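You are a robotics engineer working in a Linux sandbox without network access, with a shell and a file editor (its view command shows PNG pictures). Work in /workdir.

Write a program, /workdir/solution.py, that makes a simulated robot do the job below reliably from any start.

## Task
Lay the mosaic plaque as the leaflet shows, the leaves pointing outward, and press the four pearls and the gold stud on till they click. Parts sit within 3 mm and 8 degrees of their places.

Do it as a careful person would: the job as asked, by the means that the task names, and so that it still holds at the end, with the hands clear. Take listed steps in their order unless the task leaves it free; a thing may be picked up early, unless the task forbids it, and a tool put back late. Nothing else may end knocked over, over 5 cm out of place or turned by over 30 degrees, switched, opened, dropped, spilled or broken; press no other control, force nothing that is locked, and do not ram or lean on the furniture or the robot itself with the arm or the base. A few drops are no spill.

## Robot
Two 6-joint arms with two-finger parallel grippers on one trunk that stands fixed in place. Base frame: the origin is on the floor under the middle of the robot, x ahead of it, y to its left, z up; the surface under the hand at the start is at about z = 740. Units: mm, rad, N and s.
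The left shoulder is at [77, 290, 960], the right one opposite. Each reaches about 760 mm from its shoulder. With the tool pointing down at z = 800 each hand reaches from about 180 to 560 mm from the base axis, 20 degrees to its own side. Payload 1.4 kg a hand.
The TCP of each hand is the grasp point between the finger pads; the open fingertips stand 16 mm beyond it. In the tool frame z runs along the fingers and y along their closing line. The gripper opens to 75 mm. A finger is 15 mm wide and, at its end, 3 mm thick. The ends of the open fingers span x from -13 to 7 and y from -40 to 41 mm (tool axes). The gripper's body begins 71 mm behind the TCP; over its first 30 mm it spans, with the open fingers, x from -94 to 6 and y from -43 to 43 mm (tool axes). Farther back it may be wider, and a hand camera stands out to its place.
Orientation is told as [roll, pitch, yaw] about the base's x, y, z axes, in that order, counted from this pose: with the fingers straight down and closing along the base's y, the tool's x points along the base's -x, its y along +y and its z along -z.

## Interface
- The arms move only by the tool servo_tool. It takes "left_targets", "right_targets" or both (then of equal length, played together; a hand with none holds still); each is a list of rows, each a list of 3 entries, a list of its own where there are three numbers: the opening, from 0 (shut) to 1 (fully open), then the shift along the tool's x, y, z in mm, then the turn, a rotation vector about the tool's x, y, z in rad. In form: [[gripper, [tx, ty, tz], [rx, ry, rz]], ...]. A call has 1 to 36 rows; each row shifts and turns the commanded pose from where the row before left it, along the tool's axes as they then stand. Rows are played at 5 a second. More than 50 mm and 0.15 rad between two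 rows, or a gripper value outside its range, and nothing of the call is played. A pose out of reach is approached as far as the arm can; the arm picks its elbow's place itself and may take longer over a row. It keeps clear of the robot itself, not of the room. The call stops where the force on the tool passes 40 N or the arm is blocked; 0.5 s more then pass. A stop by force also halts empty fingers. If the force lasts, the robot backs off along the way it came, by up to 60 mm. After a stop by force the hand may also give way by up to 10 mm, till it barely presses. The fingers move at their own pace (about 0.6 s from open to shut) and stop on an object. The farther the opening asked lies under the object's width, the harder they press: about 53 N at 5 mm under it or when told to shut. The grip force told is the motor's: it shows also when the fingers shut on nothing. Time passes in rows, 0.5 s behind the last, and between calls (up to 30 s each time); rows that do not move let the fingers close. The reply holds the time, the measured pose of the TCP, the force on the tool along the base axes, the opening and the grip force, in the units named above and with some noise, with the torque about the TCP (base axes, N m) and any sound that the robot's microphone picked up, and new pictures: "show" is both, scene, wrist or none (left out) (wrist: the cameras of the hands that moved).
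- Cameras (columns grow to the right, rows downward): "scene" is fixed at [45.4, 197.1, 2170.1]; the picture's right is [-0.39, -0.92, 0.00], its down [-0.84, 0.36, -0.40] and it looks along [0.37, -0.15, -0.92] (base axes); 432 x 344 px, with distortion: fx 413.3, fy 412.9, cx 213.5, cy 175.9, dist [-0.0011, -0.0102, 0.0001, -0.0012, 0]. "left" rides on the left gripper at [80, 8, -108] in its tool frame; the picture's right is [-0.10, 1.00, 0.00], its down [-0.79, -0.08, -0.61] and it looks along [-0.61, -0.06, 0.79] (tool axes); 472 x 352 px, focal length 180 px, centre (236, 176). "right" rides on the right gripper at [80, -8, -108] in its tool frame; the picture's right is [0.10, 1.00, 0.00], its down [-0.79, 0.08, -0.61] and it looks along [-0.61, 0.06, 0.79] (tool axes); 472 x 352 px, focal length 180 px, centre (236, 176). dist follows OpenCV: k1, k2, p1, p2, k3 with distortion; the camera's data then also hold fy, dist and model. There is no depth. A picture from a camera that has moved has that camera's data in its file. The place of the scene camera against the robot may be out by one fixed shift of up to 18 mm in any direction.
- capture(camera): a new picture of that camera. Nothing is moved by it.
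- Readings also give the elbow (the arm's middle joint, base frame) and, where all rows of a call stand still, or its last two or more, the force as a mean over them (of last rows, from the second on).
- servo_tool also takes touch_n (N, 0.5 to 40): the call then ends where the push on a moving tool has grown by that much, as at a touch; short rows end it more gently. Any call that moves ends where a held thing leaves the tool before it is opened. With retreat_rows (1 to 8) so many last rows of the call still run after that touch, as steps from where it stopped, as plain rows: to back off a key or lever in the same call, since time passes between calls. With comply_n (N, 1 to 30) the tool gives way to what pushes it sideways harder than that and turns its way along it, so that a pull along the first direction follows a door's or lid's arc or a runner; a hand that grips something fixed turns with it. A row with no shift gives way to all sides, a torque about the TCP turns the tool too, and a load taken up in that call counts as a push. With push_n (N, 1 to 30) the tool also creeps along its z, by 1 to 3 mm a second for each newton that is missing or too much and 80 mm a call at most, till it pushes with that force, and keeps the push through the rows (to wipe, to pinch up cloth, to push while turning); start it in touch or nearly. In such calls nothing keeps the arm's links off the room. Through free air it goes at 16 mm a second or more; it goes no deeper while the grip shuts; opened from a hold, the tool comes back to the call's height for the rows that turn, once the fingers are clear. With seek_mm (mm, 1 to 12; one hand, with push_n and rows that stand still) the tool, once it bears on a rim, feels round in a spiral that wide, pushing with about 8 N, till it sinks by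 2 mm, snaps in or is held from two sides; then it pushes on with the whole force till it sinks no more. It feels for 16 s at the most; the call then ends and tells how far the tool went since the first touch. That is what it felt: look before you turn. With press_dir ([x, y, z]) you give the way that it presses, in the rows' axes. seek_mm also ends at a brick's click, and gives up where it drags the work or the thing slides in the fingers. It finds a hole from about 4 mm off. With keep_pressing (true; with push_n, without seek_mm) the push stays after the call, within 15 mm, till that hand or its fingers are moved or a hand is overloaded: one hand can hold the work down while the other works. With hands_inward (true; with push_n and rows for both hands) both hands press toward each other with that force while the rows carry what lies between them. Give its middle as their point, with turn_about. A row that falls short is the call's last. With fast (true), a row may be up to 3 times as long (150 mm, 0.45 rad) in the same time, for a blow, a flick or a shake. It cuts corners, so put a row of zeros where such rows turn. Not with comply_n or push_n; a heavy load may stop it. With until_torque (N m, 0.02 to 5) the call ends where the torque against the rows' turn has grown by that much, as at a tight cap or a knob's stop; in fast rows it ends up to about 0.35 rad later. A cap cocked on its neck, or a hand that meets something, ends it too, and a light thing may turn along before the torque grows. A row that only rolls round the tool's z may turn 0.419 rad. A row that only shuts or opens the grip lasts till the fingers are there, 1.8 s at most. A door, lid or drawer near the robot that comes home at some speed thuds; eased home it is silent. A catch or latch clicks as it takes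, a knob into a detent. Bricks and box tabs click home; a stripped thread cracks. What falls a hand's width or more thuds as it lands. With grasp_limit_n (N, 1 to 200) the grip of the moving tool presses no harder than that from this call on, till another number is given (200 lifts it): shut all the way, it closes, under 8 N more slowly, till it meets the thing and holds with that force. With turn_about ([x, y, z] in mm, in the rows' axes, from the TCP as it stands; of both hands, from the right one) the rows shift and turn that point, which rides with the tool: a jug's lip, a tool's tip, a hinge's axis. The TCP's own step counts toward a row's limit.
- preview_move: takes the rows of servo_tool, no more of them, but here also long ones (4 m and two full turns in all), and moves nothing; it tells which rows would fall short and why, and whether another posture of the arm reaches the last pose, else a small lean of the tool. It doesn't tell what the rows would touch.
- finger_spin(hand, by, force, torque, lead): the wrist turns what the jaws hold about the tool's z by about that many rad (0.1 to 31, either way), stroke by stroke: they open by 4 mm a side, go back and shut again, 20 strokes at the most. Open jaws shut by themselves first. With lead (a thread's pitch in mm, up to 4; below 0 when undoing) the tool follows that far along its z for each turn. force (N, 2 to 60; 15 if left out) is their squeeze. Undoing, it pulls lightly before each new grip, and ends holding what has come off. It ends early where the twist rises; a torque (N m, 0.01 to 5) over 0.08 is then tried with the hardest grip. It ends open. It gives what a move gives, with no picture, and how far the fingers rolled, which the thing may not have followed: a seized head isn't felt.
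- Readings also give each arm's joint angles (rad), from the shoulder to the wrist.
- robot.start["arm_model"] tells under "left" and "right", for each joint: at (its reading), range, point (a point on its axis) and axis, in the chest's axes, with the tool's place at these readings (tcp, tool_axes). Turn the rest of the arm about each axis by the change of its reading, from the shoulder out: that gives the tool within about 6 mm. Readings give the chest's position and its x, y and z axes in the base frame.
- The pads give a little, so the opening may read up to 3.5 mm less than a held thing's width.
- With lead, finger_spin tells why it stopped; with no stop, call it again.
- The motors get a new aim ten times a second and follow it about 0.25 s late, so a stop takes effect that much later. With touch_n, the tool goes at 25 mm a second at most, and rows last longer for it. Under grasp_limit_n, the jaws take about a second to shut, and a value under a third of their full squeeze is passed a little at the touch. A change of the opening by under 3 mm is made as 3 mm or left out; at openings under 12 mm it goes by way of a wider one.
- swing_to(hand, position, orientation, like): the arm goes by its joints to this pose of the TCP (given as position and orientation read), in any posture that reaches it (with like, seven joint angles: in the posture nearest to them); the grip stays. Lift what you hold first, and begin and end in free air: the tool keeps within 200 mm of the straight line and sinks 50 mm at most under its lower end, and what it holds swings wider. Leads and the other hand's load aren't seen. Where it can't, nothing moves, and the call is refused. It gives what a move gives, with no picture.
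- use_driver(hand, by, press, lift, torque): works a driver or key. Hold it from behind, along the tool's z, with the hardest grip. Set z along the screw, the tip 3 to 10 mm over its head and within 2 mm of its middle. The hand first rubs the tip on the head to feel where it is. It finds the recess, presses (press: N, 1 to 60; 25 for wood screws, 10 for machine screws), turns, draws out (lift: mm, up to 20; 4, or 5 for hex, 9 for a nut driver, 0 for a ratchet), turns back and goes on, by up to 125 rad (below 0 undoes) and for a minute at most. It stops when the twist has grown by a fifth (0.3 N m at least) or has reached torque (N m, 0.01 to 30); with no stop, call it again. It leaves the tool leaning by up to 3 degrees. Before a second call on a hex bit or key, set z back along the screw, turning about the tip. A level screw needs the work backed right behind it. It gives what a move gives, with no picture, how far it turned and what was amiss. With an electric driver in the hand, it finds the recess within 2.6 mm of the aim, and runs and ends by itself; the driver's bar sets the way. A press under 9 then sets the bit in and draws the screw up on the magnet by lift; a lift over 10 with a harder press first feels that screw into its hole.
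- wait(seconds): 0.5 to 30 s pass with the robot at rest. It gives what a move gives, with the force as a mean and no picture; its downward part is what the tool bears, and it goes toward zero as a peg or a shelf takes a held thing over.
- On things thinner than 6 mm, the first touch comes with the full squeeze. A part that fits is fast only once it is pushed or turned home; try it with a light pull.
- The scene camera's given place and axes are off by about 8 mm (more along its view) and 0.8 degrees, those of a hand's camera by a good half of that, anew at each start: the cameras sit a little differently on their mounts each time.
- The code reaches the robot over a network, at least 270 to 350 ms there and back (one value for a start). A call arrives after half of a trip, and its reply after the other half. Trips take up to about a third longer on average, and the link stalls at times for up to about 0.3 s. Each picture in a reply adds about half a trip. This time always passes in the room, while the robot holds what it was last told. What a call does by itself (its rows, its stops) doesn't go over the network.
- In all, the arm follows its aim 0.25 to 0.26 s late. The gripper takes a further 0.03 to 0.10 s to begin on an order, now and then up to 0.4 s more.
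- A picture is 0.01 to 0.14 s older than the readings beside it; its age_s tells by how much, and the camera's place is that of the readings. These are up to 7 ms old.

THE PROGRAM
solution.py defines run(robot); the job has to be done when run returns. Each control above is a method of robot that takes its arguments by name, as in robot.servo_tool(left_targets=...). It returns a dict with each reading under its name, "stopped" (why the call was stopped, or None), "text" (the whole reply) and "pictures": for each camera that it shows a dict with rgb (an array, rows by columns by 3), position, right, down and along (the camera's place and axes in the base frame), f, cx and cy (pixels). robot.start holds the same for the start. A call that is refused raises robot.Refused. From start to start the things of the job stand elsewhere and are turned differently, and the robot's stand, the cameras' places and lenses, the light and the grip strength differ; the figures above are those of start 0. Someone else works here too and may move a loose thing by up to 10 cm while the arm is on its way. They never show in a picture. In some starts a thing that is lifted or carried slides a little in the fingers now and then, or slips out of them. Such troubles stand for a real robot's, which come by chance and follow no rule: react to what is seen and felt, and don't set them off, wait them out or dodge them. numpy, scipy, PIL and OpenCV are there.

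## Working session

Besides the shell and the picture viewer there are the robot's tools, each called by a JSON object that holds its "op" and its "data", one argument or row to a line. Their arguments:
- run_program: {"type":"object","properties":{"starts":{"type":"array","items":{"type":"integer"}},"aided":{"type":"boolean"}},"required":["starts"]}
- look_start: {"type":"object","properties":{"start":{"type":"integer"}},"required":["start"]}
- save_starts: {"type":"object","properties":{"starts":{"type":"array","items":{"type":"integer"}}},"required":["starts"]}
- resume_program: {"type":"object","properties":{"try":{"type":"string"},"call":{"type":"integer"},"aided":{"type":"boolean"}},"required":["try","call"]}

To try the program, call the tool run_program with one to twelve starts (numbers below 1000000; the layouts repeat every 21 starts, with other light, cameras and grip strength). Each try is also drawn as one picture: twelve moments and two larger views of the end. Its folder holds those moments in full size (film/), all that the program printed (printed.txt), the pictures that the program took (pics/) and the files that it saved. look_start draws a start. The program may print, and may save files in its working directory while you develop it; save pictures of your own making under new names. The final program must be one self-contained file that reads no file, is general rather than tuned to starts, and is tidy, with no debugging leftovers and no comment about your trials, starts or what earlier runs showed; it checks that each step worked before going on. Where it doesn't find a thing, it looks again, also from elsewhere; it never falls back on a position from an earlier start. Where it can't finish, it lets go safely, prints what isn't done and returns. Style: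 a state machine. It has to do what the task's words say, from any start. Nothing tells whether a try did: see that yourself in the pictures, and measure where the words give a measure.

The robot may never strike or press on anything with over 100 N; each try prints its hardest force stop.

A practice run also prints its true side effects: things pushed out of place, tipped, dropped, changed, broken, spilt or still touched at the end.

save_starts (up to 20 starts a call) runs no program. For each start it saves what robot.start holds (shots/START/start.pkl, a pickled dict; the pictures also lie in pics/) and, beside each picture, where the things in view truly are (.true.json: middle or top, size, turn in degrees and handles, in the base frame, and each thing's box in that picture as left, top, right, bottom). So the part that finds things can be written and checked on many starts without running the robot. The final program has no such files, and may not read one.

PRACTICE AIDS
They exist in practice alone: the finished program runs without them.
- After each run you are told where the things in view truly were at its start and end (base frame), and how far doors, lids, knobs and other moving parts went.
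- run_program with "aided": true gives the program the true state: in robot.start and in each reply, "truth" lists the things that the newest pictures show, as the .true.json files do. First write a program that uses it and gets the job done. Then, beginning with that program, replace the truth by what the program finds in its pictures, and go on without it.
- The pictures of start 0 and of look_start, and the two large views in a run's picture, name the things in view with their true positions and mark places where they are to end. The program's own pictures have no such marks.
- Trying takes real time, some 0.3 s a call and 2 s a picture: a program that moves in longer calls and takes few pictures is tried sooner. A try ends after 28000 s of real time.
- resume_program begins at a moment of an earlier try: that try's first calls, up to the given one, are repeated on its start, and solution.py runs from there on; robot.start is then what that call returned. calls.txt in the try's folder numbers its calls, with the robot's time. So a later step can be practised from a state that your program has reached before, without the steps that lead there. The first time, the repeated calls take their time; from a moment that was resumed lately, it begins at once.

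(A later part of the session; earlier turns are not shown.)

```bash
cd /workdir && cat src/g_find.py src/h_scout.py
```

```text
# ---------------------------------------------------------------------------
# Finding and following the parts in the hand cameras' pictures
# ---------------------------------------------------------------------------

LEAST_SCORE = {**dict.fromkeys(SHAPES, 0.7), "base": 0.55, "pearl": 0.62, "stud": 0.55}
LEAST_EDGES = {**dict.fromkeys(PLATES, 50), **dict.fromkeys(TILE_COLOURS, 30), **dict.fromkeys(CAP_COLOURS, 9)}
MAP_STEP = 3.0
MAP_GRID = np.stack(np.meshgrid(np.arange(120, 820, MAP_STEP), np.arange(-600, 700, MAP_STEP), indexing="ij"), -1)


def plate_guesses(view, kind):
    """Poses at which the base's or the lattice's pattern best matches the picture as seen from above."""
    height = TABLE + BASE_HEIGHT + (LATTICE_HEIGHT + 1) * (kind == "lattice")
    points = np.c_[MAP_GRID.reshape(-1, 2), np.full(MAP_GRID.size // 2, height)]
    where = view.project(points).reshape(MAP_GRID.shape).astype(np.float32)
    red, green, blue = cv2.split(cv2.remap(view.rgb, where, None, cv2.INTER_LINEAR) + 1)
    seen = view.shows(points).reshape(red.shape)
    pattern = np.zeros((111, 111), np.float32)

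    def paint(outlines, value):
        cv2.fillPoly(pattern, [np.round((o[:, 1::-1] / MAP_STEP + 55) * 8).astype(np.int32) for o in outlines], value, shift=3)

    if kind == "base":
        feature = np.clip((np.sqrt(red * blue) / green - 1.35) / 0.15, -1, 1)
        paint([square(BASE_SIDE + 30)], -1)
        paint([square(BASE_SIDE)], 1)
    else:
        feature = np.clip((np.minimum(green, blue) - 155) / 35, -1, 1)
        paint([square(LATTICE_SIDE + 14)], -1)
        paint([SHAPES[kind].vertices[loop] for loop in SHAPES[kind].loops[-1]], 1)
    yaws = np.arange(-45, 45, 4)
    scores = np.array([cv2.filter2D(feature * seen, -1, cv2.warpAffine(
        pattern, cv2.getRotationMatrix2D((55, 55), float(yaw), 1), pattern.shape)) for yaw in yaws])
    best, guesses = scores.max(0), []
    for _ in range(3):
        i, j = np.unravel_index(np.argmax(best), best.shape)
        if best[i, j] > 0.15 * np.abs(pattern).sum():
            z = height - LATTICE_HEIGHT * (kind == "lattice")
            guesses.append(flat_pose(*MAP_GRID[i, j], z, np.radians(yaws[np.argmax(scores[:, i, j])])))
        cv2.circle(best, (int(j), int(i)), 8, 0, -1)
    return guesses


def fit_bias(view, thing):
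    """The covariance of the error that a fit shares among all its edges; it is greatest along the line of sight."""
    sight = apply(inverse(thing.pose), view.camera[:3, 3]) - thing.shape.middle
    distance = np.linalg.norm(sight)
    blur = 0.25 * distance / view.focal / (BASE_SIDE if thing.kind in PLATES else 14 if thing.kind in CAP_COLOURS else 40)
    noise = np.diag(np.square([0.0006 * distance] * 3 + [blur * (4 if thing.kind in CAP_COLOURS else 1.3)] * 3))
    noise[:3, :3] += np.outer(sight, sight) * blur ** 2
    about = twist_map(pose(thing.shape.middle))
    return about @ noise @ about.T


def stages_for(view, place, doubt, size):
    pixels = (np.sqrt(np.trace(doubt[:3, :3])) + size * np.sqrt(np.trace(doubt[3:, 3:]))) * view.focal
    pixels /= np.linalg.norm(view.camera[:3, 3] - place[:3, 3])
    return FINE if pixels < 2 else COARSE if pixels < 7 or size < 50 else WIDE


# For each small part: the range of hue in degrees, of saturation, and of the area that it shows in square mm.
BLOBS = {"leaf": ((95, 205), (0.15, 1), (150, 1800)), "clover": ((245, 312), (0.08, 1), (150, 1800)),
         "pegged": ((-6, 19), (0.42, 1), (110, 1500)), "daisy": ((44, 66), (0.45, 1), (110, 1500)),
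         "stud": ((26, 54), (0.6, 1), (100, 520)), "pearl": ((-30, 330), (0, 0.24), (70, 380))}


def blob_points(view, kind, base, lattice):
    """Places on the table that show about the colour and the size of a small part."""
    hues, saturations, areas = BLOBS[kind]
    hue, saturation, value = cv2.split(cv2.cvtColor(cv2.GaussianBlur(view.rgb, (0, 0), 0.8), cv2.COLOR_RGB2HSV))
    mask = (((hue - hues[0]) % 360 <= hues[1] - hues[0]) & (saturation >= saturations[0]) & (saturation <= saturations[1])
            & (value > (95 if kind == "pearl" else 55)) & (view.hidden == 0)).astype(np.uint8)
    if lattice and kind == "pearl":
        sketch = Sketch(view, [(lattice.shape, lattice.pose, 1)], np.zeros(2), view.size)
        bars = cv2.resize(sketch.image, view.size, interpolation=cv2.INTER_NEAREST)
        mask[cv2.dilate(bars, np.ones((3, 3), np.uint8)) > 0] = 0
    mask = cv2.morphologyEx(mask, cv2.MORPH_OPEN, np.ones((2, 2), np.uint8))
    mask = cv2.morphologyEx(mask, cv2.MORPH_CLOSE, np.ones((3, 3) if kind == "pearl" else (5, 5), np.uint8))
    points = []
    for contour in cv2.findContours(mask, cv2.RETR_EXTERNAL, cv2.CHAIN_APPROX_NONE)[0]:
        moments = cv2.moments(cv2.convexHull(contour))
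        if moments["m00"] < 12:
            continue
        pixel = np.array([moments["m10"], moments["m01"]]) / moments["m00"] - 1
        point = view.on_plane(pixel, TABLE + BASE_HEIGHT + 8)
        if not base or np.abs(apply(inverse(base.pose), point)[:2]).max() > BASE_SIDE / 2:
            point = view.on_plane(pixel, TABLE + BOARD + 3)
        local = apply(inverse(view.camera), point)
        area = (moments["m00"] + len(contour) / 2) * local[2] ** 3 / np.linalg.norm(local) / view.focal ** 2
        if areas[0] < area < areas[1] and np.linalg.norm(local) < 420:
            points.append(point)
    return points


def lying_pose(centre, heading):
    """A cap on its side, its dome pointing along the heading."""
    return flat_pose(*centre, heading) @ pose(axes=rotation((0, np.pi / 2, 0))) @ pose(-CAP_HEIGHT / 2 * UP)


def cap_fit(view, kind, centre, others=(), leeway=4):
    """The best fit of a cap whose middle is near the given point, upright or on its side."""
    sights, slack = [(view, SHAPES[kind])], (leeway, leeway, leeway, 0.25, 0.25, 0.01)
    upright = fit_pose(sights, pose(centre - CAP_HEIGHT / 2 * UP), slack, COARSE[1:], others)
    centre = apply(upright.pose, CAP_HEIGHT / 2 * UP) if upright.score > 0.4 else centre
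    if upright.misfit < 0.12:
        return upright
    lying = min((fit_pose(sights, lying_pose(centre, k * np.pi / 4), slack, COARSE[2:], others) for k in range(8)),
                key=lambda fit: fit.misfit)
    return lying if lying.misfit < upright.misfit - 0.03 else upright


def tile_fit(view, kind, centre, others=()):
    """The best fit of a tile that stands about upright near the given point."""
    sights, slack = [(view, SHAPES[kind])], (5, 5, 4, 0.15, 0.15, 0.4)
    fits = [fit_pose(sights, flat_pose(*centre - 4 * UP, yaw), slack, COARSE[:3], others) for yaw in np.radians([0, 30, 60])]
    best = min(fits, key=lambda fit: fit.misfit).pose
    turns = range(4 if kind == "leaf" else 1)
    return min((fit_pose(sights, best @ flat_pose(0, 0, 0, k * np.pi / 2), slack, COARSE[1:], others) for k in turns),
               key=lambda fit: fit.misfit)


def plate_fit(view, kind, others=()):
    fits = [fit_pose([(view, SHAPES[kind])], guess, (15, 15, 15, 0.05, 0.05, 0.08), WIDE[2:], others)
            for guess in plate_guesses(view, kind)]
    return max(fits, key=lambda fit: fit.score, default=Fit(np.eye(4)))


GROUND_STEP = 2.0
GROUND_ORIGIN = np.array([100.0, -620])
GROUND = np.stack(np.meshgrid(np.arange(360), np.arange(660), indexing="ij"), -1) * GROUND_STEP + GROUND_ORIGIN


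def ground_cells(points):
    cells = np.round((points[..., :2] - GROUND_ORIGIN) / GROUND_STEP).astype(int)
    return np.clip(cells[..., 0], 0, GROUND.shape[0] - 1), np.clip(cells[..., 1], 0, GROUND.shape[1] - 1)


def middle_of(thing):
    return apply(thing.pose, thing.shape.middle)


def distance_to(view, thing):
    return np.linalg.norm(middle_of(thing) - view.camera[:3, 3])


def share_shown(view, thing):
    return view.shows(apply(thing.pose, thing.shape.edge_points[::7])).mean()


class Scout:
    """Keeps the world up to date from each picture: follows known parts and adds new ones."""

    def __init__(self, world):
        self.world = world
        self.laid = {}
        self.leads = []
        self.woodness = np.zeros(GROUND.shape[:2], np.float32)

    def parts(self):
        """The followed things, and the small parts that are laid on them."""
        return self.world.things + [Thing(seat.kind, place) for seat, place in self.laid_poses().items()]

    def laid_poses(self):
        return {seat: self.world.find(seat.carrier).pose @ offset for seat, offset in self.laid.items()}

    def sits(self, view, seat):
        """Whether the picture shows a laid tile flat in its cell; None if it does not show the place well."""
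        tile, offset = Thing(seat.kind, self.laid_poses()[seat]), self.laid.pop(seat)
        others = self.surroundings(view, tile)
        self.laid[seat] = offset
        if self.world.find(seat.carrier).last_view is not view or share_shown(view, tile) < 0.5:
            return None
        fit = fit_pose([(view, tile.shape)], tile.pose, (0.7, 0.7, 3, 0.1, 0.1, 0.05), COARSE[1:], others)
        corners = apply(inverse(tile.pose) @ fit.pose, np.c_[diamond(TILE_SIDE), np.zeros(4)])
        return bool(fit.score > 0.55 and corners[:, 2].max() < 3)

    def surroundings(self, view, thing):
        """The bodies that may overlap the thing in the picture."""
        def cone(part):
            return unit(middle_of(part) - view.camera[:3, 3]), np.arcsin(min(part.shape.radius / distance_to(view, part), 1))

        sight, spread = cone(thing)
        parts = [(part, 1) for part in self.parts() if part is not thing]
        if view.arm.load and view.arm.load is not thing:
            view.arm.load.pose = view.camera @ inverse(view.arm.mount) @ view.arm.load.grip
            parts.append((view.arm.load, 2))
        return [(part.shape, part.pose, rank) for part, rank in parts
                if np.arccos(min(cone(part)[0] @ sight, 1)) < spread + cone(part)[1]]

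    def study(self, view, focus=None):
        things = sorted(self.world.things, key=lambda t: (t.kind not in PLATES, t is not focus, distance_to(view, t)))
        followed = 0
        for thing in things:
            plate, shown = thing.kind in PLATES, share_shown(view, thing)
            if shown < (0.15 if plate else 0.3 if thing is focus else 0.9) or distance_to(view, thing) > (500 if plate else 330):
                continue
            if self.follow(view, thing):
                followed += 1
            elif plate and not view.arm.calibrated:
                self.follow(view, thing, self.plate_guess(view, thing))
            elif not plate and not thing.placed:
                thing.trust -= 2
                if thing.trust < 0:
                    self.forget(thing)
            if followed >= 6 and not plate:
                break
        self.discover(view)

    def follow(self, view, thing, guess=None):
        """Fit the thing where it is expected, and take the fit in if it is sound."""
        doubt = self.world.doubt(view.arm.side, view.joints, thing.pose, thing)
        slack = 4 * doubt + np.diag(np.square([0.5] * 3 + [0.5 / thing.shape.radius] * 3))
        stages = stages_for(view, thing.pose, doubt, thing.shape.radius)
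        fit = fit_pose([(view, thing.shape)], thing.pose if guess is None else guess, slack, stages,
                       self.surroundings(view, thing), prior=thing.pose)
        moved = pose_step(inverse(thing.pose) @ fit.pose)
        noise = fit_bias(view, thing)
        sound = fit.score > LEAST_SCORE[thing.kind] and fit.count > LEAST_EDGES[thing.kind]
        if not sound or moved @ np.linalg.solve(doubt + noise, moved) > 40:
            return False
        self.world.observe(view.arm.side, view.joints, thing, fit, noise)
        thing.trust, thing.last_view = min(thing.trust + 1, 3), view
        self.rest(thing)
        view.camera = self.world.camera(view.arm.side, view.joints)
        return True

    def rest(self, thing):
        """A small part that lies flat lies either on the table or on a board."""
        cap = thing.kind in CAP_COLOURS
        if thing.kind in PLATES or thing.levelled or thing.placed or tilt_of(thing.pose) > (0.2 if cap else 0.09):
            return
        around = self.woodness[ground_cells(thing.position[:2] + circle(thing.shape.radius + 4, 40))]
        board = np.mean(around[around != 0] < 0) if np.count_nonzero(around) > 15 else 0.4
        doubt = self.world.height_doubt(thing)
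        for height, evident in ((TABLE, board < 0.08), (TABLE + BOARD, board > 0.65)):
            off = abs(thing.position[2] - height)
            if off < 2 + 2 * doubt and evident and thing.trust > 1 or doubt < 1.2 and off < 2.5:
                self.world.level(thing, height)
                thing.levelled = True
                return

    def plate_guess(self, view, plate):
        """Where the picture shows a plate, whatever the filter expects; None if it does not show it well."""
        lattice = self.world.find("lattice")
        stacked = lattice is not None and lattice.placed
        fit = plate_fit(view, "lattice" if stacked else plate.kind)
        if fit.score < (0.6 if self.laid else 0.8) or fit.count < 150 or share_shown(view, Thing(plate.kind, fit.pose)) < 0.55:
            return None
        return fit.pose @ flat_pose(0, 0, 0, np.round((yaw_of(plate.pose) - yaw_of(fit.pose)) / (np.pi / 2)) * np.pi / 2)

    def relocate(self, view, plate):
        """Look for a plate that has been moved, and move what lies on it along."""
        guess = self.plate_guess(view, plate)
        if guess is None:
            return False
        shift = flat_pose(*guess[:2, 3], plate.position[2], yaw_of(guess)) @ inverse(flat_pose(*plate.position, yaw_of(plate.pose)))
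        stack = [thing for thing in self.world.things if thing.placed or thing.kind == "base"]
        moved = stack if plate in stack else [plate]
        for thing in moved:
            thing.pose = shift @ thing.pose
        self.world.loosen(moved, (8, 8, 0, 0, 0, 0.06))
        return all([self.follow(view, thing) or thing is not plate for thing in moved])

    def discover(self, view):
        for kind in PLATES:
            if not self.world.find(kind) and not (view.arm.load and view.arm.load.kind == kind):
                fit = plate_fit(view, kind)
                if fit.score > 0.85 and fit.count > 250:
                    height = TABLE + BASE_HEIGHT + 2 * (kind == "lattice")
                    spread = (30, 30, 0.01, 0.001, 0.001, 0.2) if kind == "base" else (30, 30, 3, 0.02, 0.02, 0.2)
                    self.adopt(view, kind, flat_pose(*fit.pose[:2, 3], height, yaw_of(fit.pose)), spread, fit.pose)
        if not view.arm.calibrated:
            return
        self.map_ground(view)
        lattice, base = self.world.find("lattice"), self.world.find("base")
        for kind in BLOBS:
            for point in blob_points(view, kind, base, lattice):
                if not self.explained(view, point) and not self.identify(view, kind, point):
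                    self.add_lead(kind, point)

    def identify(self, view, kind, point):
        others = self.surroundings(view, Thing(kind, pose(point)))
        fit = (cap_fit if kind in CAP_COLOURS else tile_fit)(view, kind, point, others)
        found = Thing(kind, fit.pose)
        if (fit.score < LEAST_SCORE[kind] + 0.08 or fit.count < 1.5 * LEAST_EDGES[kind]
                or share_shown(view, found) < 0.9 or distance_to(view, found) > 310):
            return False
        turn = 0.5 if kind in CAP_COLOURS else 0.2
        return self.adopt(view, kind, fit.pose, (8, 8, 8, turn, turn, 0.2))

    def adopt(self, view, kind, place, spread, guess=None):
        thing = self.world.add(kind, place, spread)
        thing.trust = 0
        if not self.follow(view, thing, guess):
            self.world.remove(thing)
        return thing in self.world.things

    def add_lead(self, kind, point):
        """Remember a place that is worth a closer look if a part of this kind is missing."""
        if np.all(point[:2] > GROUND[50, 50]) and np.all(point[:2] < GROUND[-40, -30]):
            self.leads.append((kind, point))

    def forget(self, thing):
        if thing in self.world.things:
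            self.world.remove(thing)
            self.add_lead(thing.kind, middle_of(thing))

    def explained(self, view, point):
        """Whether a known small part stands on the line of sight to the point."""
        sight = unit(point - view.camera[:3, 3])
        return any(np.linalg.norm(np.cross(middle_of(part) - view.camera[:3, 3], sight)) < 0.75 * part.shape.radius
                   for part in self.parts() + [view.arm.load] * bool(view.arm.load) if part.kind not in PLATES)

    def map_ground(self, view):
        """Count for each spot how often it showed the table's wood rather than a board."""
        near = np.linalg.norm(GROUND - view.camera[:2, 3], axis=2) < 260
        points = np.c_[GROUND[near], np.full(near.sum(), TABLE + 2)]
        shown = view.shows(points)
        column, row = np.round(view.project(points[shown])).astype(int).T
        red, green, blue = cv2.GaussianBlur(view.rgb, (0, 0), 1.2)[row, column].T + 1
        yellowness = np.log(green ** 2 / (red * blue))
        brown = (red > 1.25 * blue) & (red < 1.85 * blue) & (yellowness > -0.03) & (yellowness < 0.25)
        votes = np.zeros(len(points), np.float32)
        votes[shown] = brown * np.sign(yellowness - 0.08)
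        self.woodness[near] = np.clip(self.woodness[near] + votes, -3, 3)

    def heights(self, without=None):
        """A map of how high the things on the table stand; what is not known as bare table counts as a board."""
        bare = cv2.medianBlur((self.woodness > 0).astype(np.uint8), 5)
        heights = np.where(bare, TABLE, TABLE + BOARD).astype(np.float32)
        tops = []
        for part in self.parts():
            if part is not without:
                points = apply(part.pose, part.shape.vertices)
                for face in np.flatnonzero(part.shape.normals @ part.pose[2, :3] > 0.3):
                    outline = points[part.shape.loops[face][0]]
                    tops.append((outline[:, 2].max(), (outline[:, 1::-1] - GROUND_ORIGIN[::-1]) / GROUND_STEP))
        for top, outline in sorted(tops, key=lambda entry: entry[0]):
            cv2.fillPoly(heights, [np.round(outline * 8).astype(np.int32)], float(top), shift=3)
        return heights
```

```bash
cd /workdir && cat src/i_plan.py; cat dev/hooks.py
```

```text
# ---------------------------------------------------------------------------
# Choosing grasps, and places on the table where a part can be grasped anew
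# ---------------------------------------------------------------------------

TIP_LENGTH, TIP_HALF_WIDTH = 4.0, 5.4
LEANS = np.radians([-24, -12, 0, 8, 16, 23, 29, 34, 38, 41])
HEADINGS = np.arange(32) * np.pi / 16
GRASP_ROOM = 14.0
CAMERA_HULL = 27 * unit(np.array([(0, 0, -1.0), (1, 0, -1), (-1, 0, -1), (0, 1, -1), (0, -1, -1)]))
REGRASP_COST = 3.0
RANDOM = np.random.default_rng(0)
SPOTS = np.array([(x, y) for x in (250, 300, 350, 400) for y in range(-300, 301, 50)], float)


def pinch(lean, heading, floor, point=(0, 0)):
    """The hand's pose that pinches above the point, with the fingers' lowest corner at the floor."""
    depth = TIP_LENGTH * np.cos(lean) + TIP_HALF_WIDTH * abs(np.sin(lean))
    return pose((*point, floor + depth), leaning(lean, heading)) @ pose(-PINCH)


class Grasps:
    """Hand poses in a part's axes, each with its width and with how far the part is from sitting square in the jaws."""

    def __init__(self, entries):
        self.hands, self.widths, self.skews, self.costs = (np.array(column) for column in zip(*entries))


def knob_skew(kind, heading):
    first, period = {"pegged": (heading, 1), "daisy": (np.pi / 8, np.pi / 4),
                     "clover": (np.pi / 4, np.pi / 2), "leaf": (0, np.pi)}[kind]
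    return abs(wrap(heading - first, period))


def grasps_for(kind):
    if kind == "lattice":
        return Grasps((pinch(lean, heading, -3, -back * CELL_STEP * np.sqrt(2) * np.array([np.cos(heading), np.sin(heading)])),
                       2 * np.sqrt(2) * CELL_STEP - CELL_SIDE, 0, 2 * back)
                      for lean in LEANS[2:] for heading in HEADINGS[4::8] for back in (0, 1))
    if kind in TILE_COLOURS:
        return Grasps((pinch(lean, heading, PLATE_HEIGHT + 3), 2 * np.abs(KNOBS[kind] @ (-np.sin(heading), np.cos(heading))).max(),
                       knob_skew(kind, heading), 3 * knob_skew(kind, heading) + (lean < 0))
                      for lean in LEANS[1:] for heading in HEADINGS)
    radius = CAP_RADII[kind]
    lying = inverse(lying_pose((0, 0, radius), 0))
    entries = []
    for floor, cost in ((2, 0), (5.5, 1.5)):
        entries += [(pinch(lean, 0, floor), 2 * radius, 0, cost + (lean < 0)) for lean in LEANS[1:]]
        entries += [(lying @ pinch(lean, heading, floor, (-2, 0)), 2 * radius + 3 * abs(np.sin(2 * heading)), 1,
                     cost + 3 * abs(wrap(heading, np.pi))) for lean in LEANS for heading in HEADINGS[::2]]
    return Grasps(entries)


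GRASPS = {kind: grasps_for(kind) for kind in SHAPES if kind != "base"}


def spins(place, angles):
    return np.array([place @ flat_pose(0, 0, 0, angle) for angle in angles])


def like_poses(kind, place):
    """The poses of a loose part from which its grasps are counted."""
    if kind not in CAP_COLOURS:
        return place[None]
    if tilt_of(place) < np.pi / 4:
        return spins(place, HEADINGS)
    return spins(place, [np.arctan2(-place[2, 1], -place[2, 0])])


def stations(kind):
    """Poses at which a part may be let go over a spot, and by how much it then has to tip to stand."""
    if kind in TILE_COLOURS:
        poses = spins(np.eye(4), HEADINGS[::2] if kind == "leaf" else HEADINGS[:8:2])
        return poses, np.zeros(len(poses))
    tips = np.repeat(np.radians([0, -12, 12, -24, 24]), 16)
    poses = [flat_pose(0, 0, CAP_RADII[kind] * abs(np.sin(tip)), yaw) @ pose(axes=rotation((0, tip, 0)))
             for tip, yaw in zip(tips, np.tile(HEADINGS[::2], 5))]
    return np.array(poses + [lying_pose((0, 0, CAP_RADII[kind]), yaw) for yaw in HEADINGS[::2]]), np.r_[np.abs(tips), np.zeros(16)]


def hand_points(arm, hands, opening):
    """Points on the fingertips and under the camera, for one hand pose or many."""
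    local = np.r_[finger_rings(opening)[:, :3].reshape(-1, 3), [arm.mount[:3, 3]]]
    points = local @ np.swapaxes(hands[..., :3, :3], -1, -2) + hands[..., None, :3, 3]
    return np.concatenate([points[..., :-1, :], points[..., -1:, :] + CAMERA_HULL], -2)


class Planner:
    """Finds the cheapest way to get a part of one kind onto one of its open seats."""

    def __init__(self, arms, scout, kind, seats):
        self.arms, self.scout, self.kind = list(arms), scout, kind
        self.grasps = GRASPS[kind]
        self.heights = self.blurred_heights()
        self.seats = [seat for seat in seats for _ in seat.turns]
        self.turns = np.concatenate([seat.turns for seat in seats])
        self.goals = np.concatenate([spins(seat.pose, seat.turns) for seat in seats])
        self.values = np.array([seat.delay for seat in self.seats])
        self.onward = self.strains(self.goals) + self.values[:, None] + 20 * self.grasps.skews
        self.onward = self.onward.min(1)
        if kind != "lattice":
            self.add_stations()

    def blurred_heights(self, without=None):
        return cv2.dilate(self.scout.heights(without), np.ones((3, 3), np.uint8))

    def strain(self, arm, hands, heights):
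        """How awkward each hand pose is for the arm; infinite where it is out of reach."""
        costs = np.full(hands.shape[:-2], np.inf)
        usable = (hands[..., 2, 2] < -0.68) & (np.abs(hands[..., 2, 1]) < 0.5)
        hands = hands[usable]
        room = arm.room(hands)
        outward = unit(hands[:, :2, 3] - SHOULDERS[arm.side][:2])
        swing = np.arctan2(np.sum(outward * hands[:, :2, 1], 1), -np.sum(outward * hands[:, :2, 0], 1))
        points = hand_points(arm, hands, self.grasps.widths.min() + GRASP_ROOM)
        squeeze = np.clip(1 - (points[..., 2] - heights[ground_cells(points)]).min(-1), 0, None)
        cost = ((np.arccos(np.minimum(-hands[:, 2, 2], 1)) / 0.55) ** 4 + (hands[:, 2, 1] / 0.25) ** 2 + 2 * squeeze
                + (np.clip(0.3 - room, 0, None) / 0.18) ** 2 + (swing / 2) ** 2)
        costs[usable] = np.where(room > 0.02, cost, np.inf)
        return costs

    def strains(self, places, heights=None):
        """The strain for each arm, place and grasp."""
        hands = places[:, None] @ self.grasps.hands
        return np.array([self.strain(arm, hands, self.heights if heights is None else heights) for arm in self.arms])

    def add_stations(self):
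        free = cv2.distanceTransform((self.heights <= TABLE).astype(np.uint8), cv2.DIST_L2, 3) * GROUND_STEP
        crowding = np.clip(55 - free[ground_cells(SPOTS)], 0, None) / 10
        radii = np.array([np.linalg.norm(SPOTS - SHOULDERS[arm.side][:2], axis=1) for arm in self.arms])
        chosen = np.argsort(crowding + np.abs(radii - 400).max(0) / 60)[:6]
        chosen = chosen[crowding[chosen] < 2.8]
        if not len(chosen):
            return
        local, tips = stations(self.kind)
        places = np.concatenate([pose((*spot, TABLE)) @ local for spot in SPOTS[chosen]])
        strains = self.strains(places)
        standing = np.array([tilt_of(place) < 1 for place in local]) & (self.kind in CAP_COLOURS)
        for _ in range(2):
            values = (strains + self.grasps.costs + self.onward[:, None]).min((0, 2)).reshape(len(chosen), -1)
            if standing.any():
                values[:, standing] = values[:, standing & (tips == 0)].min(1, keepdims=True)
            values = (values + REGRASP_COST + 3 * tips + crowding[chosen, None]).ravel()
            self.onward = np.minimum(self.onward, (strains + values[:, None]).min(1))
        self.goals, self.values = np.concatenate([self.goals, places]), np.r_[self.values, values]

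    def pick(self, thing, whim):
        """The cost, the arm, the hand's pose in the part's axes and the width of the best grasp.

        With a whim above 0 the costs are blurred by that much, so that a failed grasp is not simply repeated.
        """
        places = like_poses(thing.kind, thing.pose)
        costs = self.strains(places, self.blurred_heights(thing)) + self.grasps.costs + self.onward[:, None]
        costs += whim * RANDOM.random(costs.shape)
        arm, place, grasp = np.unravel_index(np.argmin(costs), costs.shape)
        return (costs.min(), self.arms[arm], inverse(thing.pose) @ places[place] @ self.grasps.hands[grasp],
                self.grasps.widths[grasp])

    def put(self, arm, anew):
        """The cost and the best goal for the part in hand: a seat and a turn on it, or else a pose on the table."""
        costs = self.strain(arm, self.goals @ inverse(arm.load.grip), self.heights) + self.values
        costs[:len(self.seats)] += 20 * arm.load.skew + 100 * anew
        best = int(np.argmin(costs))
        if best < len(self.seats):
            return costs[best], self.seats[best], self.turns[best]
        return costs[best], None, self.goals[best]


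# ---- development hooks ----
import pickle, time, traceback, base64, zlib, io
np.set_printoptions(precision=2, suppress=True, linewidth=200)
LOG = dict(calls=[], notes=[], views=[], states=[])
class Spy:
    def __init__(s, robot): s.robot, s.start, s.Refused = robot, robot.start, robot.Refused; LOG['start'] = robot.start
    def __getattr__(s, name):
        def call(**kw):
            try: r = getattr(s.robot, name)(**kw)
            except s.Refused as e: LOG['calls'].append((name, kw, str(e))); raise
            LOG['calls'].append((name, kw, r))
            extra = [l for l in r['text'].split('\n') if not l.startswith(('left_', 'right_', 'chest', 't:', 'head pan', 'left joints', 'right joints', 'picture')) and l.strip()]
            if extra: note('!', *extra)
            return r
        return call
def note(*a):
    LOG['notes'].append('%d ' % len(LOG['calls']) + ' '.join('%.2f' % x if isinstance(x, float) else str(x) for x in a))
def dump_job(job):
    class P(pickle.Pickler):
        def persistent_id(s, o):
            if isinstance(o, Spy): return 'robot'
            if isinstance(o, View): return 'none'
            if isinstance(o, Shape): return next((k for k in SHAPES if SHAPES[k] is o), 'covered' if o is COVERED_BASE else 'none')
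            if isinstance(o, type) and o.__name__ in globals() and globals()[o.__name__] is o and o.__module__ == __name__: return 'class ' + o.__name__
            if isinstance(o, dict) and 'text' in o: return 'reply'
    b = io.BytesIO(); P(b).dump(job); return zlib.compress(b.getvalue())
def load_job(data, robot):
    class U(pickle.Unpickler):
        def persistent_load(s, k):
            return globals()[k[6:]] if k.startswith('class ') else {'robot': robot, 'none': None, 'covered': COVERED_BASE, 'reply': robot.start, **SHAPES}[k]
    return U(io.BytesIO(zlib.decompress(data))).load()
_study = Job.study
def study(self, view, *a, **k):
    arm = view.arm; load = arm.load; before = load and load.grip; r = _study(self, view, *a, **k)
    LOG['views'].append(dict(call=len(LOG['calls']), side=arm.side, state=LOG['states'][-1][1], camera=view.camera, mount=arm.mount, gap=view.gap, tint=np.median(arm.tints[:12], 0),
        parts=[(t.kind, t.pose, t.last_view is view) for t in self.scout.parts()], load=load and (load.kind, load.grip, load.__dict__.setdefault('taken', before))))
    if load and hasattr(load, 'fit'): note('  load %.2f/%d' % (load.fit.score, load.fit.count), pose_step(inverse(load.taken) @ load.grip) * [1, 1, 1, 57, 57, 57])
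    return r
Job.study = study
_move = Arm.move
def move(self, *hands, **k):
    self.wanted = hands[-1]; return _move(self, *hands, **k)
Arm.move = move
def off(self): return (self.load_offset() * [1, 1, 1, 57, 57, 57]).round(1)
_lower = Job.lower
def lower(self, attempt, *a):
    h = off(self); _lower(self, attempt, *a); note('lower', attempt, h, off(self), self.arm.force)
Job.lower = lower
_sits = Scout.sits
def sits(self, view, seat):
    r = _sits(self, view, seat)
    if r is not None:
        f = LAST[0]; note('sits', seat.kind[:2], r, '%.2f' % f.score, (pose_step(inverse(self.laid_poses()[seat]) @ f.pose) * [1, 1, 1, 57, 57, 57]).round(1))
    return r
Scout.sits = sits
LAST = [None]; _fit_pose = fit_pose
def fit_pose(*a, **k):
    LAST[0] = _fit_pose(*a, **k); return LAST[0]
STOP_AT = None
def drive(self, state=None):
    state = state or self.calibrate
    while state:
        LOG['states'].append((len(LOG['calls']), state.__name__, dump_job(self) if state.__name__ in ('choose', 'insert', 'press') else None))
        note('>', state.__name__, self.arm.side[0], getattr(self, 'kind', None), 't=%.0f' % self.arm.reply['t'])
        if STOP_AT and STOP_AT(self, state.__name__): break
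        state = self.step(state)
def step(self, state):
    try: return state()
    except Trouble as trouble: note('TROUBLE', trouble); return self.recover
if not hasattr(Job, 'step'): Job.step = step
RESUME = None
def FIX(job): pass
def run(robot):
    t0 = time.process_time(); spy = Spy(robot)
    try:
        job = load_job(base64.b64decode(RESUME[1]), spy) if RESUME else Job(spy)
        FIX(job)
        drive(job, getattr(job, RESUME[0]) if RESUME else None)
    except Exception: note(traceback.format_exc()); print(traceback.format_exc()[-600:])
    print('calls %d views %d cpu %.0f' % (len(LOG['calls']), len(LOG['views']), time.process_time() - t0))
    pickle.dump(LOG, open('log.pkl', 'wb')); open('notes.txt', 'w').write('\n'.join(LOG['notes']) + '\n')
```

```bash
cd /workdir && cat src/j_job.py
```

```text
# ---------------------------------------------------------------------------
# The job
# ---------------------------------------------------------------------------

ORDER = ("lattice", "pearl", "pegged", "daisy", "leaf", "clover", "stud")
PARKING = {"left": pose((300, 430, 930), leaning(0, 0)), "right": pose((300, -430, 930), leaning(0, 0))}
SURVEY = {"left": ((560, 340), (440, 460), (400, 300), (290, 130)),
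          "right": ((280, -20), (290, -200), (330, -370), (470, -350), (470, -120), (610, -60), (630, -210), (620, -370))}
# Finger gap, distance, swing and lean of the looks at the base that calibrate an arm.
CALIBRATION = ((75, 330, 0, 0.1), (30, 270, 0.7, 0.1), (60, 260, -0.7, 0.35), (20, 230, 0, 0.55), (45, 260, 0, -0.1))
SEARCH_POINTS = np.array([(x, y) for y in (-400, -240, -80, 90, 260, 430, 560) for x in (290, 460, 630)], float)
SEARCH_LOOKS = 70
# How far above its seat a part stops if it misses the hole or the pegs.
RIMS = {"lattice": PEG_HEIGHT, **dict.fromkeys(TILE_COLOURS, LATTICE_HEIGHT), **dict.fromkeys(CAP_COLOURS, 7.0)}
GRIP_FORCES = {"lattice": 40, **dict.fromkeys(TILE_COLOURS, 25), **dict.fromkeys(CAP_COLOURS, 45)}
# Steps in the hand's axes by which a held part may be off, or may have slipped.
NUDGES = np.array([(0, 0, 0, 0, 0, 0), (1, 0, 0.8, 0, 0, 0), (-1, 0, -0.8, 0, 0, 0), (0, 0, 0, 0, 0, 0.04), (0, 0, 0, 0, 0, -0.04)])
SLIPS = np.array([(x, 0, z, 0, turn, 0) for x in (-4, 0, 4) for z in (-2.5, 0, 2.5, 5) for turn in (-0.3, -0.15, 0, 0.15, 0.3)])
INSERT_TRIES = 5
MOST_FAILURES = 12
PRESS_FORCES = (12, 16, 20, 23)


class Seat:
    """A place of the plaque, given on the part that carries it."""

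    def __init__(self, world, kind, carrier, position, turns):
        self.world, self.kind, self.carrier = world, kind, carrier
        self.offset, self.turns = pose(position), np.array(turns)
        self.done = False
        self.delay = 0.0

    @property
    def pose(self):
        return self.world.find(self.carrier).pose @ self.offset


def all_seats(world):
    quarters = HEADINGS[::8]
    seats = [Seat(world, "lattice", "base", (0, 0, 0), quarters)]
    seats += [Seat(world, "pearl", "base", (*peg, LATTICE_HEIGHT), HEADINGS) for peg in PEGS]
    seats += [Seat(world, kind, "lattice", (x, y, 0), [np.arctan2(y, x)] if kind == "leaf" else quarters)
              for kind, cells in CELLS.items() for x, y in cells]
    return seats + [Seat(world, "stud", "lattice", (0, 0, KNOB_HEIGHT), HEADINGS)]


class Load(Thing):
    """A part in the fingers; grip is its pose in the hand's axes."""

    def __init__(self, kind, grip, width):
        super().__init__(kind, grip)
        self.grip, self.width = grip, width
        self.doubt = self.spread(np.array([1.0, 0.6, 0.8, 0.025, 0.04, 0.04]))
        self.skew = 0.0
        self.failures = 0

    def spread(self, steps):
        """The covariance, in the part's axes, of independent steps in the hand's axes about the pinch."""
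        shared = twist_map(inverse(self.grip) @ pose(PINCH)) * steps * np.repeat([1, min(1, 50 / self.shape.radius)], 3)
        return shared @ shared.T

    def slipped(self, step):
        return pose(PINCH) @ step_pose(step) @ pose(-PINCH) @ self.grip


def raised(place, height):
    return pose(UP * height) @ place


def viewpoint(arm, point, distance, swing, lean, stretched=False):
    """The reachable hand pose that comes nearest to the wished view of a point."""
    bearing = np.arctan2(*(point - SHOULDERS[arm.side])[1::-1])
    options = np.array(np.meshgrid(distance * np.array([1, 1.15, 1.35, 1.6]), swing + np.array([0, -0.3, 0.3, -0.6, 0.6, -1, 1]),
                                   np.radians(np.arange(-30, 46, 5)), (-0.33, -0.5, -0.65))).reshape(4, -1).T
    hands = np.array([pose(point, leaning(tilt, bearing + off)) @ pose(-apply(arm.mount, far * unit(np.array([0, slope, 1]))))
                      for far, off, tilt, slope in options])
    costs = np.abs(options - (distance, swing, lean, -0.33)) @ (0.008, 1, 1, 2)
    if stretched:
        costs += 8 * (arm.world.rough_joints(arm.side, hands @ arm.mount)[:, 2] + 1)
    costs[(arm.room(hands) < (0.03 if stretched else 0.1)) | (hands[:, 2, 3] < point[2] + 42)] = np.inf
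    if np.isinf(costs.min()):
        raise Trouble(f"the {arm.side} arm has no view of {point.round()}")
    return hands[np.argmin(costs)]


class Job:
    """The state machine: each state is a method that returns the next one."""

    def __init__(self, robot):
        self.world = World()
        self.scout = Scout(self.world)
        self.arms = {side: Arm(robot, side, self.world) for side in SHOULDERS}
        self.seats = all_seats(self.world)
        self.arm = self.arms["right"]
        self.kind = self.thing = self.seat = None
        self.searches = self.sweeps = self.failures = self.inspections = 0

    def run(self, state=None):
        state = state or self.calibrate
        while state:
            try:
                state = state()
            except Trouble as trouble:
                print(trouble)
                state = self.recover

    # Moving and looking

    def use(self, arm):
        if arm is not self.arm:
            self.travel(PARKING[self.arm.side], picture=False, settle=False)
            self.arm = arm

    def lowest(self, hand):
        low = hand_points(self.arm, hand, self.arm.gap)[:, 2].min()
        load = self.arm.load
        return min(low, apply(hand @ load.grip, load.shape.vertices)[:, 2].min()) if load else low

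    def travel(self, goal, picture=True, settle=True):
        """Go to a hand pose by way of a height that clears what stands in between."""
        arm, start = self.arm, self.arm.hand
        ends = arm.polar(start), arm.polar(goal)
        way = np.array([arm.from_polar(values) for values in np.linspace(*ends, 30)])
        width = 45 + (arm.load.shape.radius if arm.load else 0)
        swept = np.zeros(GROUND.shape[:2], np.uint8)
        for points in (way[:, :3, 3], (way @ arm.mount)[:, :3, 3]):
            cv2.polylines(swept, [np.int32(ground_cells(points)).T[:, ::-1]], False, 1, int(2 * width / GROUND_STEP))
        ceiling = self.scout.heights()[swept > 0].max() + (14 if arm.calibrated else 60)
        above = [raised(hand, ceiling - self.lowest(hand)) for hand in (start, goal) if self.lowest(hand) < ceiling - 3]
        return arm.move(*above, goal, picture=picture, settle=settle)

    def study(self, view, focus=None):
        if self.arm.load:
            self.check_load(view)
        self.scout.study(view, focus)
        return view

    def look(self, point, distance=230, swing=0.0, lean=0.1, focus=None):
        return self.study(self.travel(viewpoint(self.arm, point, distance, swing, lean)), focus)

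    def check_load(self, view):
        """Measure how the part sits in the fingers, and look wider if it seems to have slipped."""
        arm, load = self.arm, self.arm.load
        hand = view.camera @ inverse(arm.mount)
        load.pose = hand @ load.grip
        others = [(shape, place, 1) for shape, place, _ in self.scout.surroundings(view, load)]

        def best_fit(steps, slack):
            fits = [fit_pose([(view, load.shape)], hand @ load.slipped(step), slack, FINE, others, 2, load.pose) for step in steps]
            return min(fits, key=lambda fit: fit.misfit)

        doubt = load.doubt + load.spread(np.array([0.3, 0.15, 0.3, 0.004, 0.015, 0.008]))
        fit = best_fit(NUDGES, 4 * doubt + load.spread(np.array([1, 0.5, 1, 0.02, 0.04, 0.04])))
        load.fit = fit
        if fit.score < LEAST_SCORE[load.kind] - 0.15:
            wide = load.spread(np.array([5, 1, 5, 0.1, 0.3, 0.3]))
            far_fit = best_fit(SLIPS, wide)
            if far_fit.score < LEAST_SCORE[load.kind] - 0.1 or far_fit.misfit > fit.misfit - 0.08:
                return False
            fit, doubt = far_fit, wide
        soften = np.linalg.inv(np.eye(6) + fit.information @ fit_bias(view, load))
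        away = pose_step(inverse(load.pose) @ fit.pose)
        load.doubt = np.linalg.inv(soften @ fit.information + np.linalg.inv(doubt))
        load.grip = load.grip @ step_pose(load.doubt @ soften @ (fit.information @ away + fit.pull))
        return True

    def servo(self, goal, tolerance, tries, focus):
        """Move and look till the hand stands at the pose that goal() gives; tells by how many mm it is within the tolerance."""
        for _ in range(tries):
            self.study(self.arm.move(goal(), picture=True), focus)
            error = pose_step(inverse(goal()) @ self.arm.hand)
            lever = self.arm.load.shape.radius if self.arm.load else 20
            spare = tolerance - max(np.linalg.norm(error[:3]), lever * np.linalg.norm(error[3:]) / 1.5)
            if spare > 0:
                break
        return spare

    def seated(self, height=0.0, shift=(0, 0), tip=(0, 0)):
        """The hand's pose at which its load is this far above the seat, shifted and tipped in the seat's axes."""
        place = pose((*shift, height), rotation((*tip, 0)) @ rotation(UP * self.turn))
        return self.seat.pose @ place @ inverse(self.arm.load.grip)

    def load_offset(self):
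        return pose_step(inverse(self.seat.pose @ flat_pose(0, 0, 0, self.turn)) @ self.arm.hand @ self.arm.load.grip)

    def loose(self):
        return [thing for thing in self.world.things if thing.kind == self.kind and not thing.placed]

    def stack(self):
        return [thing for thing in self.world.things if thing.placed or thing.kind == "base"]

    def nearest_arm(self, point):
        return min(self.arms.values(), key=lambda arm: np.linalg.norm(point - SHOULDERS[arm.side]) - 80 * (arm is self.arm))

    def open_seats(self):
        kind = next((kind for kind in ORDER for seat in self.seats if seat.kind == kind and not seat.done), None)
        return [seat for seat in self.seats if seat.kind == kind and not seat.done]

    def planner(self, kind):
        seats = [seat for seat in self.seats if seat.kind == kind and not seat.done]
        for seat in seats:
            seat.delay = (700 - seat.pose[0, 3]) / 200
        return Planner(self.arms.values(), self.scout, kind, seats)

    # States

    def calibrate(self):
        """Each arm learns its errors from a few looks at the base, and then looks over its side of the table."""
        for arm in self.arms.values():
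            self.use(arm)
            for gap, distance, swing, lean in CALIBRATION:
                base = self.world.find("base")
                point = base.position if base else np.array([450, 100, TABLE + BASE_HEIGHT])
                arm.opening = gap
                view = self.travel(viewpoint(arm, point, distance, swing, lean))
                arm.find_fingers(view)
                if len(arm.finger_views) == 1:
                    self.world.observe_mount(arm.side, arm.mount, (1, 1, 1.5, 0.01, 0.01, 0.01))
                    view.camera = self.world.camera(arm.side, view.joints)
                self.study(view)
            arm.opening = FULL_GAP
            self.study(self.travel(viewpoint(arm, point, 260, 0, 0.1, stretched=True)))
            arm.calibrated = True
            for point in SURVEY[arm.side]:
                self.look(np.r_[point, TABLE + BOARD])
        return self.choose

    def choose(self):
        """Pick the part for the next step, and the hand and the grasp for it."""
        seats = self.open_seats()
        if not seats:
            return self.inspect
        self.kind = seats[0].kind
        loose = self.loose()
        if not loose:
            return self.search
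        planner = self.planner(self.kind)
        plans = [planner.pick(thing, 5 * self.failures) for thing in loose]
        best = int(np.argmin([plan[0] - thing.trust for plan, thing in zip(plans, loose)]))
        cost, arm, self.grasp_pose, self.width = plans[best]
        self.thing = loose[best]
        if np.isinf(cost):
            self.scout.forget(self.thing)
            raise Trouble(f"no grasp for the {self.kind}")
        self.use(arm)
        return self.approach

    def search(self):
        """Look closer at what might have been the missing part, then all over the table from new angles."""
        leads = np.array([point for kind, point in self.scout.leads if kind == self.kind]).reshape(-1, 3)
        self.searches += 1
        if self.searches > SEARCH_LOOKS:
            return self.finish
        if len(leads) and self.searches % 3:
            near = np.linalg.norm(leads[:, None] - leads, axis=2) < 30
            point, distance = leads[near[np.argmax(near.sum(1))]].mean(0), 185
        else:
            self.sweeps += 1
            points = SEARCH_POINTS[np.argsort(SEARCH_POINTS[:, 1] * (-1 if self.kind in ("lattice", "pearl") else 1))]
            point, distance = np.r_[points[self.sweeps % len(points)], TABLE + BOARD], 300 if self.kind == "lattice" else 225
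        self.use(self.nearest_arm(point))
        self.arm.opening = FULL_GAP
        self.look(point, distance, (0, 0.5, -0.5)[self.searches % 3])
        self.scout.leads = [lead for lead in self.scout.leads if np.linalg.norm(lead[1] - point) > 30]
        return self.choose

    def approach(self):
        """Look at the part from just above its grasp."""
        arm, thing, planned = self.arm, self.thing, self.thing.pose
        arm.opening = min(self.width + GRASP_ROOM, FULL_GAP)
        view = self.study(self.travel(raised(thing.pose @ self.grasp_pose, 40)), thing)
        if thing.last_view is not view:
            self.scout.forget(thing)
            return self.choose
        change = pose_step(inverse(planned) @ thing.pose)
        return self.choose if np.linalg.norm(change[:3]) > 8 or np.linalg.norm(change[3:]) > 0.2 else self.grasp

    def grasp(self):
        arm, thing = self.arm, self.thing
        if not self.servo(lambda: thing.pose @ self.grasp_pose, 1.6, 3, thing) > -4:
            raise Trouble(f"the hand does not get to the {self.kind}")
        grip = inverse(arm.hand) @ thing.pose
        self.scout.forget(thing)
        view = arm.grip(0, self.above(22), GRIP_FORCES[self.kind])
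        if arm.gap < self.width - 8:
            raise Trouble(f"the grasp missed the {self.kind}")
        pinched = apply(grip @ self.grasp_pose, PINCH)
        arm.load = Load(thing.kind, pose((0, -pinched[1], 0)) @ grip, arm.gap)
        self.scout.leads = self.scout.leads[:-1]
        self.study(view)
        return self.carry

    def carry(self):
        """Take the part over its seat, or to a free spot if it needs another grasp first."""
        arm = self.arm
        cost, self.seat, goal = self.planner(self.kind).put(arm, arm.load.failures > 1)
        if np.isinf(cost):
            raise Trouble(f"no place for the {self.kind}")
        if self.seat is None:
            self.station = goal
            return self.set_down
        self.turn, carrier = goal, self.world.find(self.seat.carrier)
        view = self.study(self.travel(self.seated(RIMS[self.kind] + 16)))
        return self.insert if carrier.last_view is view else self.find_plaque

    def find_plaque(self):
        carrier = self.world.find(self.seat.carrier)
        for swing in (0, 0.6, -0.6):
            view = self.look(carrier.position, 300, swing)
            if carrier.last_view is view or self.scout.relocate(view, carrier):
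                return self.carry
        raise Trouble("the plaque is not to be seen")

    def insert(self):
        """Lower the part with a light, trembling hand, again and again till it sinks below the rim that could stop it."""
        arm, rim, carrier = self.arm, RIMS[self.kind], self.world.find(self.seat.carrier)
        floor = 3.0 if self.kind == "lattice" else 1.0
        for attempt in range(INSERT_TRIES):
            self.servo(lambda: self.seated(rim + 5), 1.6, 2, carrier)
            self.lower(attempt, rim, floor)
            self.world.loosen(self.stack(), (0.7, 0.7, 0, 0, 0, 0.005))
            if self.load_offset()[2] < (rim + floor) / 2:
                return self.press if self.kind in CAP_COLOURS else self.release
        raise Trouble(f"the {self.kind} does not go in")

    def lower(self, attempt, rim, floor):
        arm = self.arm
        arm.glide((arm.joints_for(self.seated(rim + 1)), 3), (arm.bearing(self.seated(floor), -UP), 12))

    def press(self):
        """Push the cap straight down, harder and harder, till it is heard to snap."""
        arm = self.arm
        arm.heard = ""
        for force in PRESS_FORCES:
            arm.glide((arm.bearing(self.seated(), -force * UP), 4), tremble=0.3)
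            if "snap" in arm.heard:
                break
        arm.glide((arm.bearing(self.seated(), -3 * UP), 5), tremble=0)
        if "snap" not in arm.heard or "pop" in arm.heard:
            raise Trouble(f"the {self.kind} did not click on")
        return self.release

    def release(self):
        """Let go, and look whether the part sits in its place."""
        arm, seat, carrier = self.arm, self.seat, self.world.find(self.seat.carrier)
        offset = seat.offset @ flat_pose(0, 0, 0, self.turn)
        view = self.let_go()
        if self.kind == "lattice":
            carrier.shape = COVERED_BASE
            lattice = self.world.add("lattice", carrier.pose @ offset, (1.5, 1.5, 3, 0.03, 0.03, 0.02))
        else:
            self.scout.laid[seat] = offset
        self.study(view)
        if self.kind == "lattice":
            error = pose_step(inverse(carrier.pose @ offset) @ lattice.pose)
            seat.done = lattice.placed = lattice.last_view is view and np.abs(error * (1, 1, 1, 80, 80, 80)).max() < 2.5
            if seat.done:
                self.world.tie(lattice, carrier, offset, (0.4, 0.4, 0.2, 0.002, 0.002, 0.004))
        else:
            seat.done = True
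            if self.kind in TILE_COLOURS and self.scout.sits(view, seat) is False:
                self.reopen(seat)
        self.searches = 0
        self.failures = 0 if seat.done else self.failures + 1
        return self.choose if self.failures < MOST_FAILURES else self.finish

    def reopen(self, seat):
        seat.done = False
        del self.scout.laid[seat]
        self.scout.add_lead(seat.kind, seat.pose[:3, 3] + 8 * UP)

    def let_go(self):
        self.arm.load = None
        return self.arm.grip(self.arm.gap + GRASP_ROOM, self.above(45))

    def set_down(self):
        """Put the part on the table, to grasp it anew."""
        arm = self.arm
        hand = self.station @ inverse(arm.load.grip)
        self.study(self.travel(raised(hand, 12)))
        hand = self.station @ inverse(arm.load.grip)
        arm.glide((arm.bearing(hand, -2 * UP), 8))
        place = arm.hand @ arm.load.grip
        self.scout.add_lead(self.kind, place[:3, 3] + 6 * UP)
        self.study(self.let_go())
        return self.choose

    def recover(self):
        """Rise from whatever went wrong, and go on with the part if it is still in the fingers."""
        arm = self.arm
        self.failures += 1
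        if self.failures >= MOST_FAILURES:
            return self.finish
        if arm.load and abs(arm.gap - arm.load.width) > 6 + 8 * (arm.load.skew > 0):
            self.scout.add_lead(self.kind, apply(arm.hand, PINCH) * (1, 1, 0) + (TABLE + BOARD) * UP)
            arm.load = None
        if not arm.load:
            arm.grip(max(arm.gap + GRASP_ROOM, 30))
        if arm.hand[2, 3] < TABLE + 90:
            self.study(arm.move(self.above(30), picture=True))
        if not arm.load:
            return self.choose
        arm.load.failures += 1
        return self.carry

    def above(self, height):
        """A hand pose over the present one, drawn back if the arm is near the end of its reach."""
        arm = self.arm
        hands = np.array([arm.from_polar(arm.polar(arm.hand) + (0, shift, height, 0, 0, 0)) for shift in (0, -8, 8, -16, 16, -30)])
        return hands[np.argmax(arm.room(hands) > 0.02)]

    def inspect(self):
        """Look the finished plaque over, and do again what has come undone."""
        self.inspections += 1
        lattice, verdicts = self.world.find("lattice"), {seat: [] for seat in self.seats if seat.kind in TILE_COLOURS}
        self.arm.opening = FULL_GAP
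        for swing in (-0.4, 0.4):
            view = self.look(lattice.position, 200, swing)
            for seat, found in verdicts.items():
                found.append(self.scout.sits(view, seat))
        undone = [seat for seat, found in verdicts.items() if False in found and True not in found and seat.kind != "pegged"]
        if not undone or self.inspections > 3:
            return self.finish
        for seat in undone:
            self.reopen(seat)
        return self.choose

    def finish(self):
        """Let go of what is still held, take the hand away, and tell what is not done."""
        arm = self.arm
        try:
            if arm.load:
                arm.play(arm.course(raised(arm.hand, TABLE - self.lowest(arm.hand)), pace=5), touch_n=8)
        except Trouble:
            pass
        try:
            if arm.load:
                self.let_go()
            self.travel(PARKING[arm.side], picture=False, settle=False)
        except Trouble as trouble:
            print(trouble)
        missing = [seat.kind for seat in self.seats if not seat.done]
        print("Not laid: " + ", ".join(missing) if missing else "The plaque is laid.")


def run(robot):
    Job(robot).run()
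```

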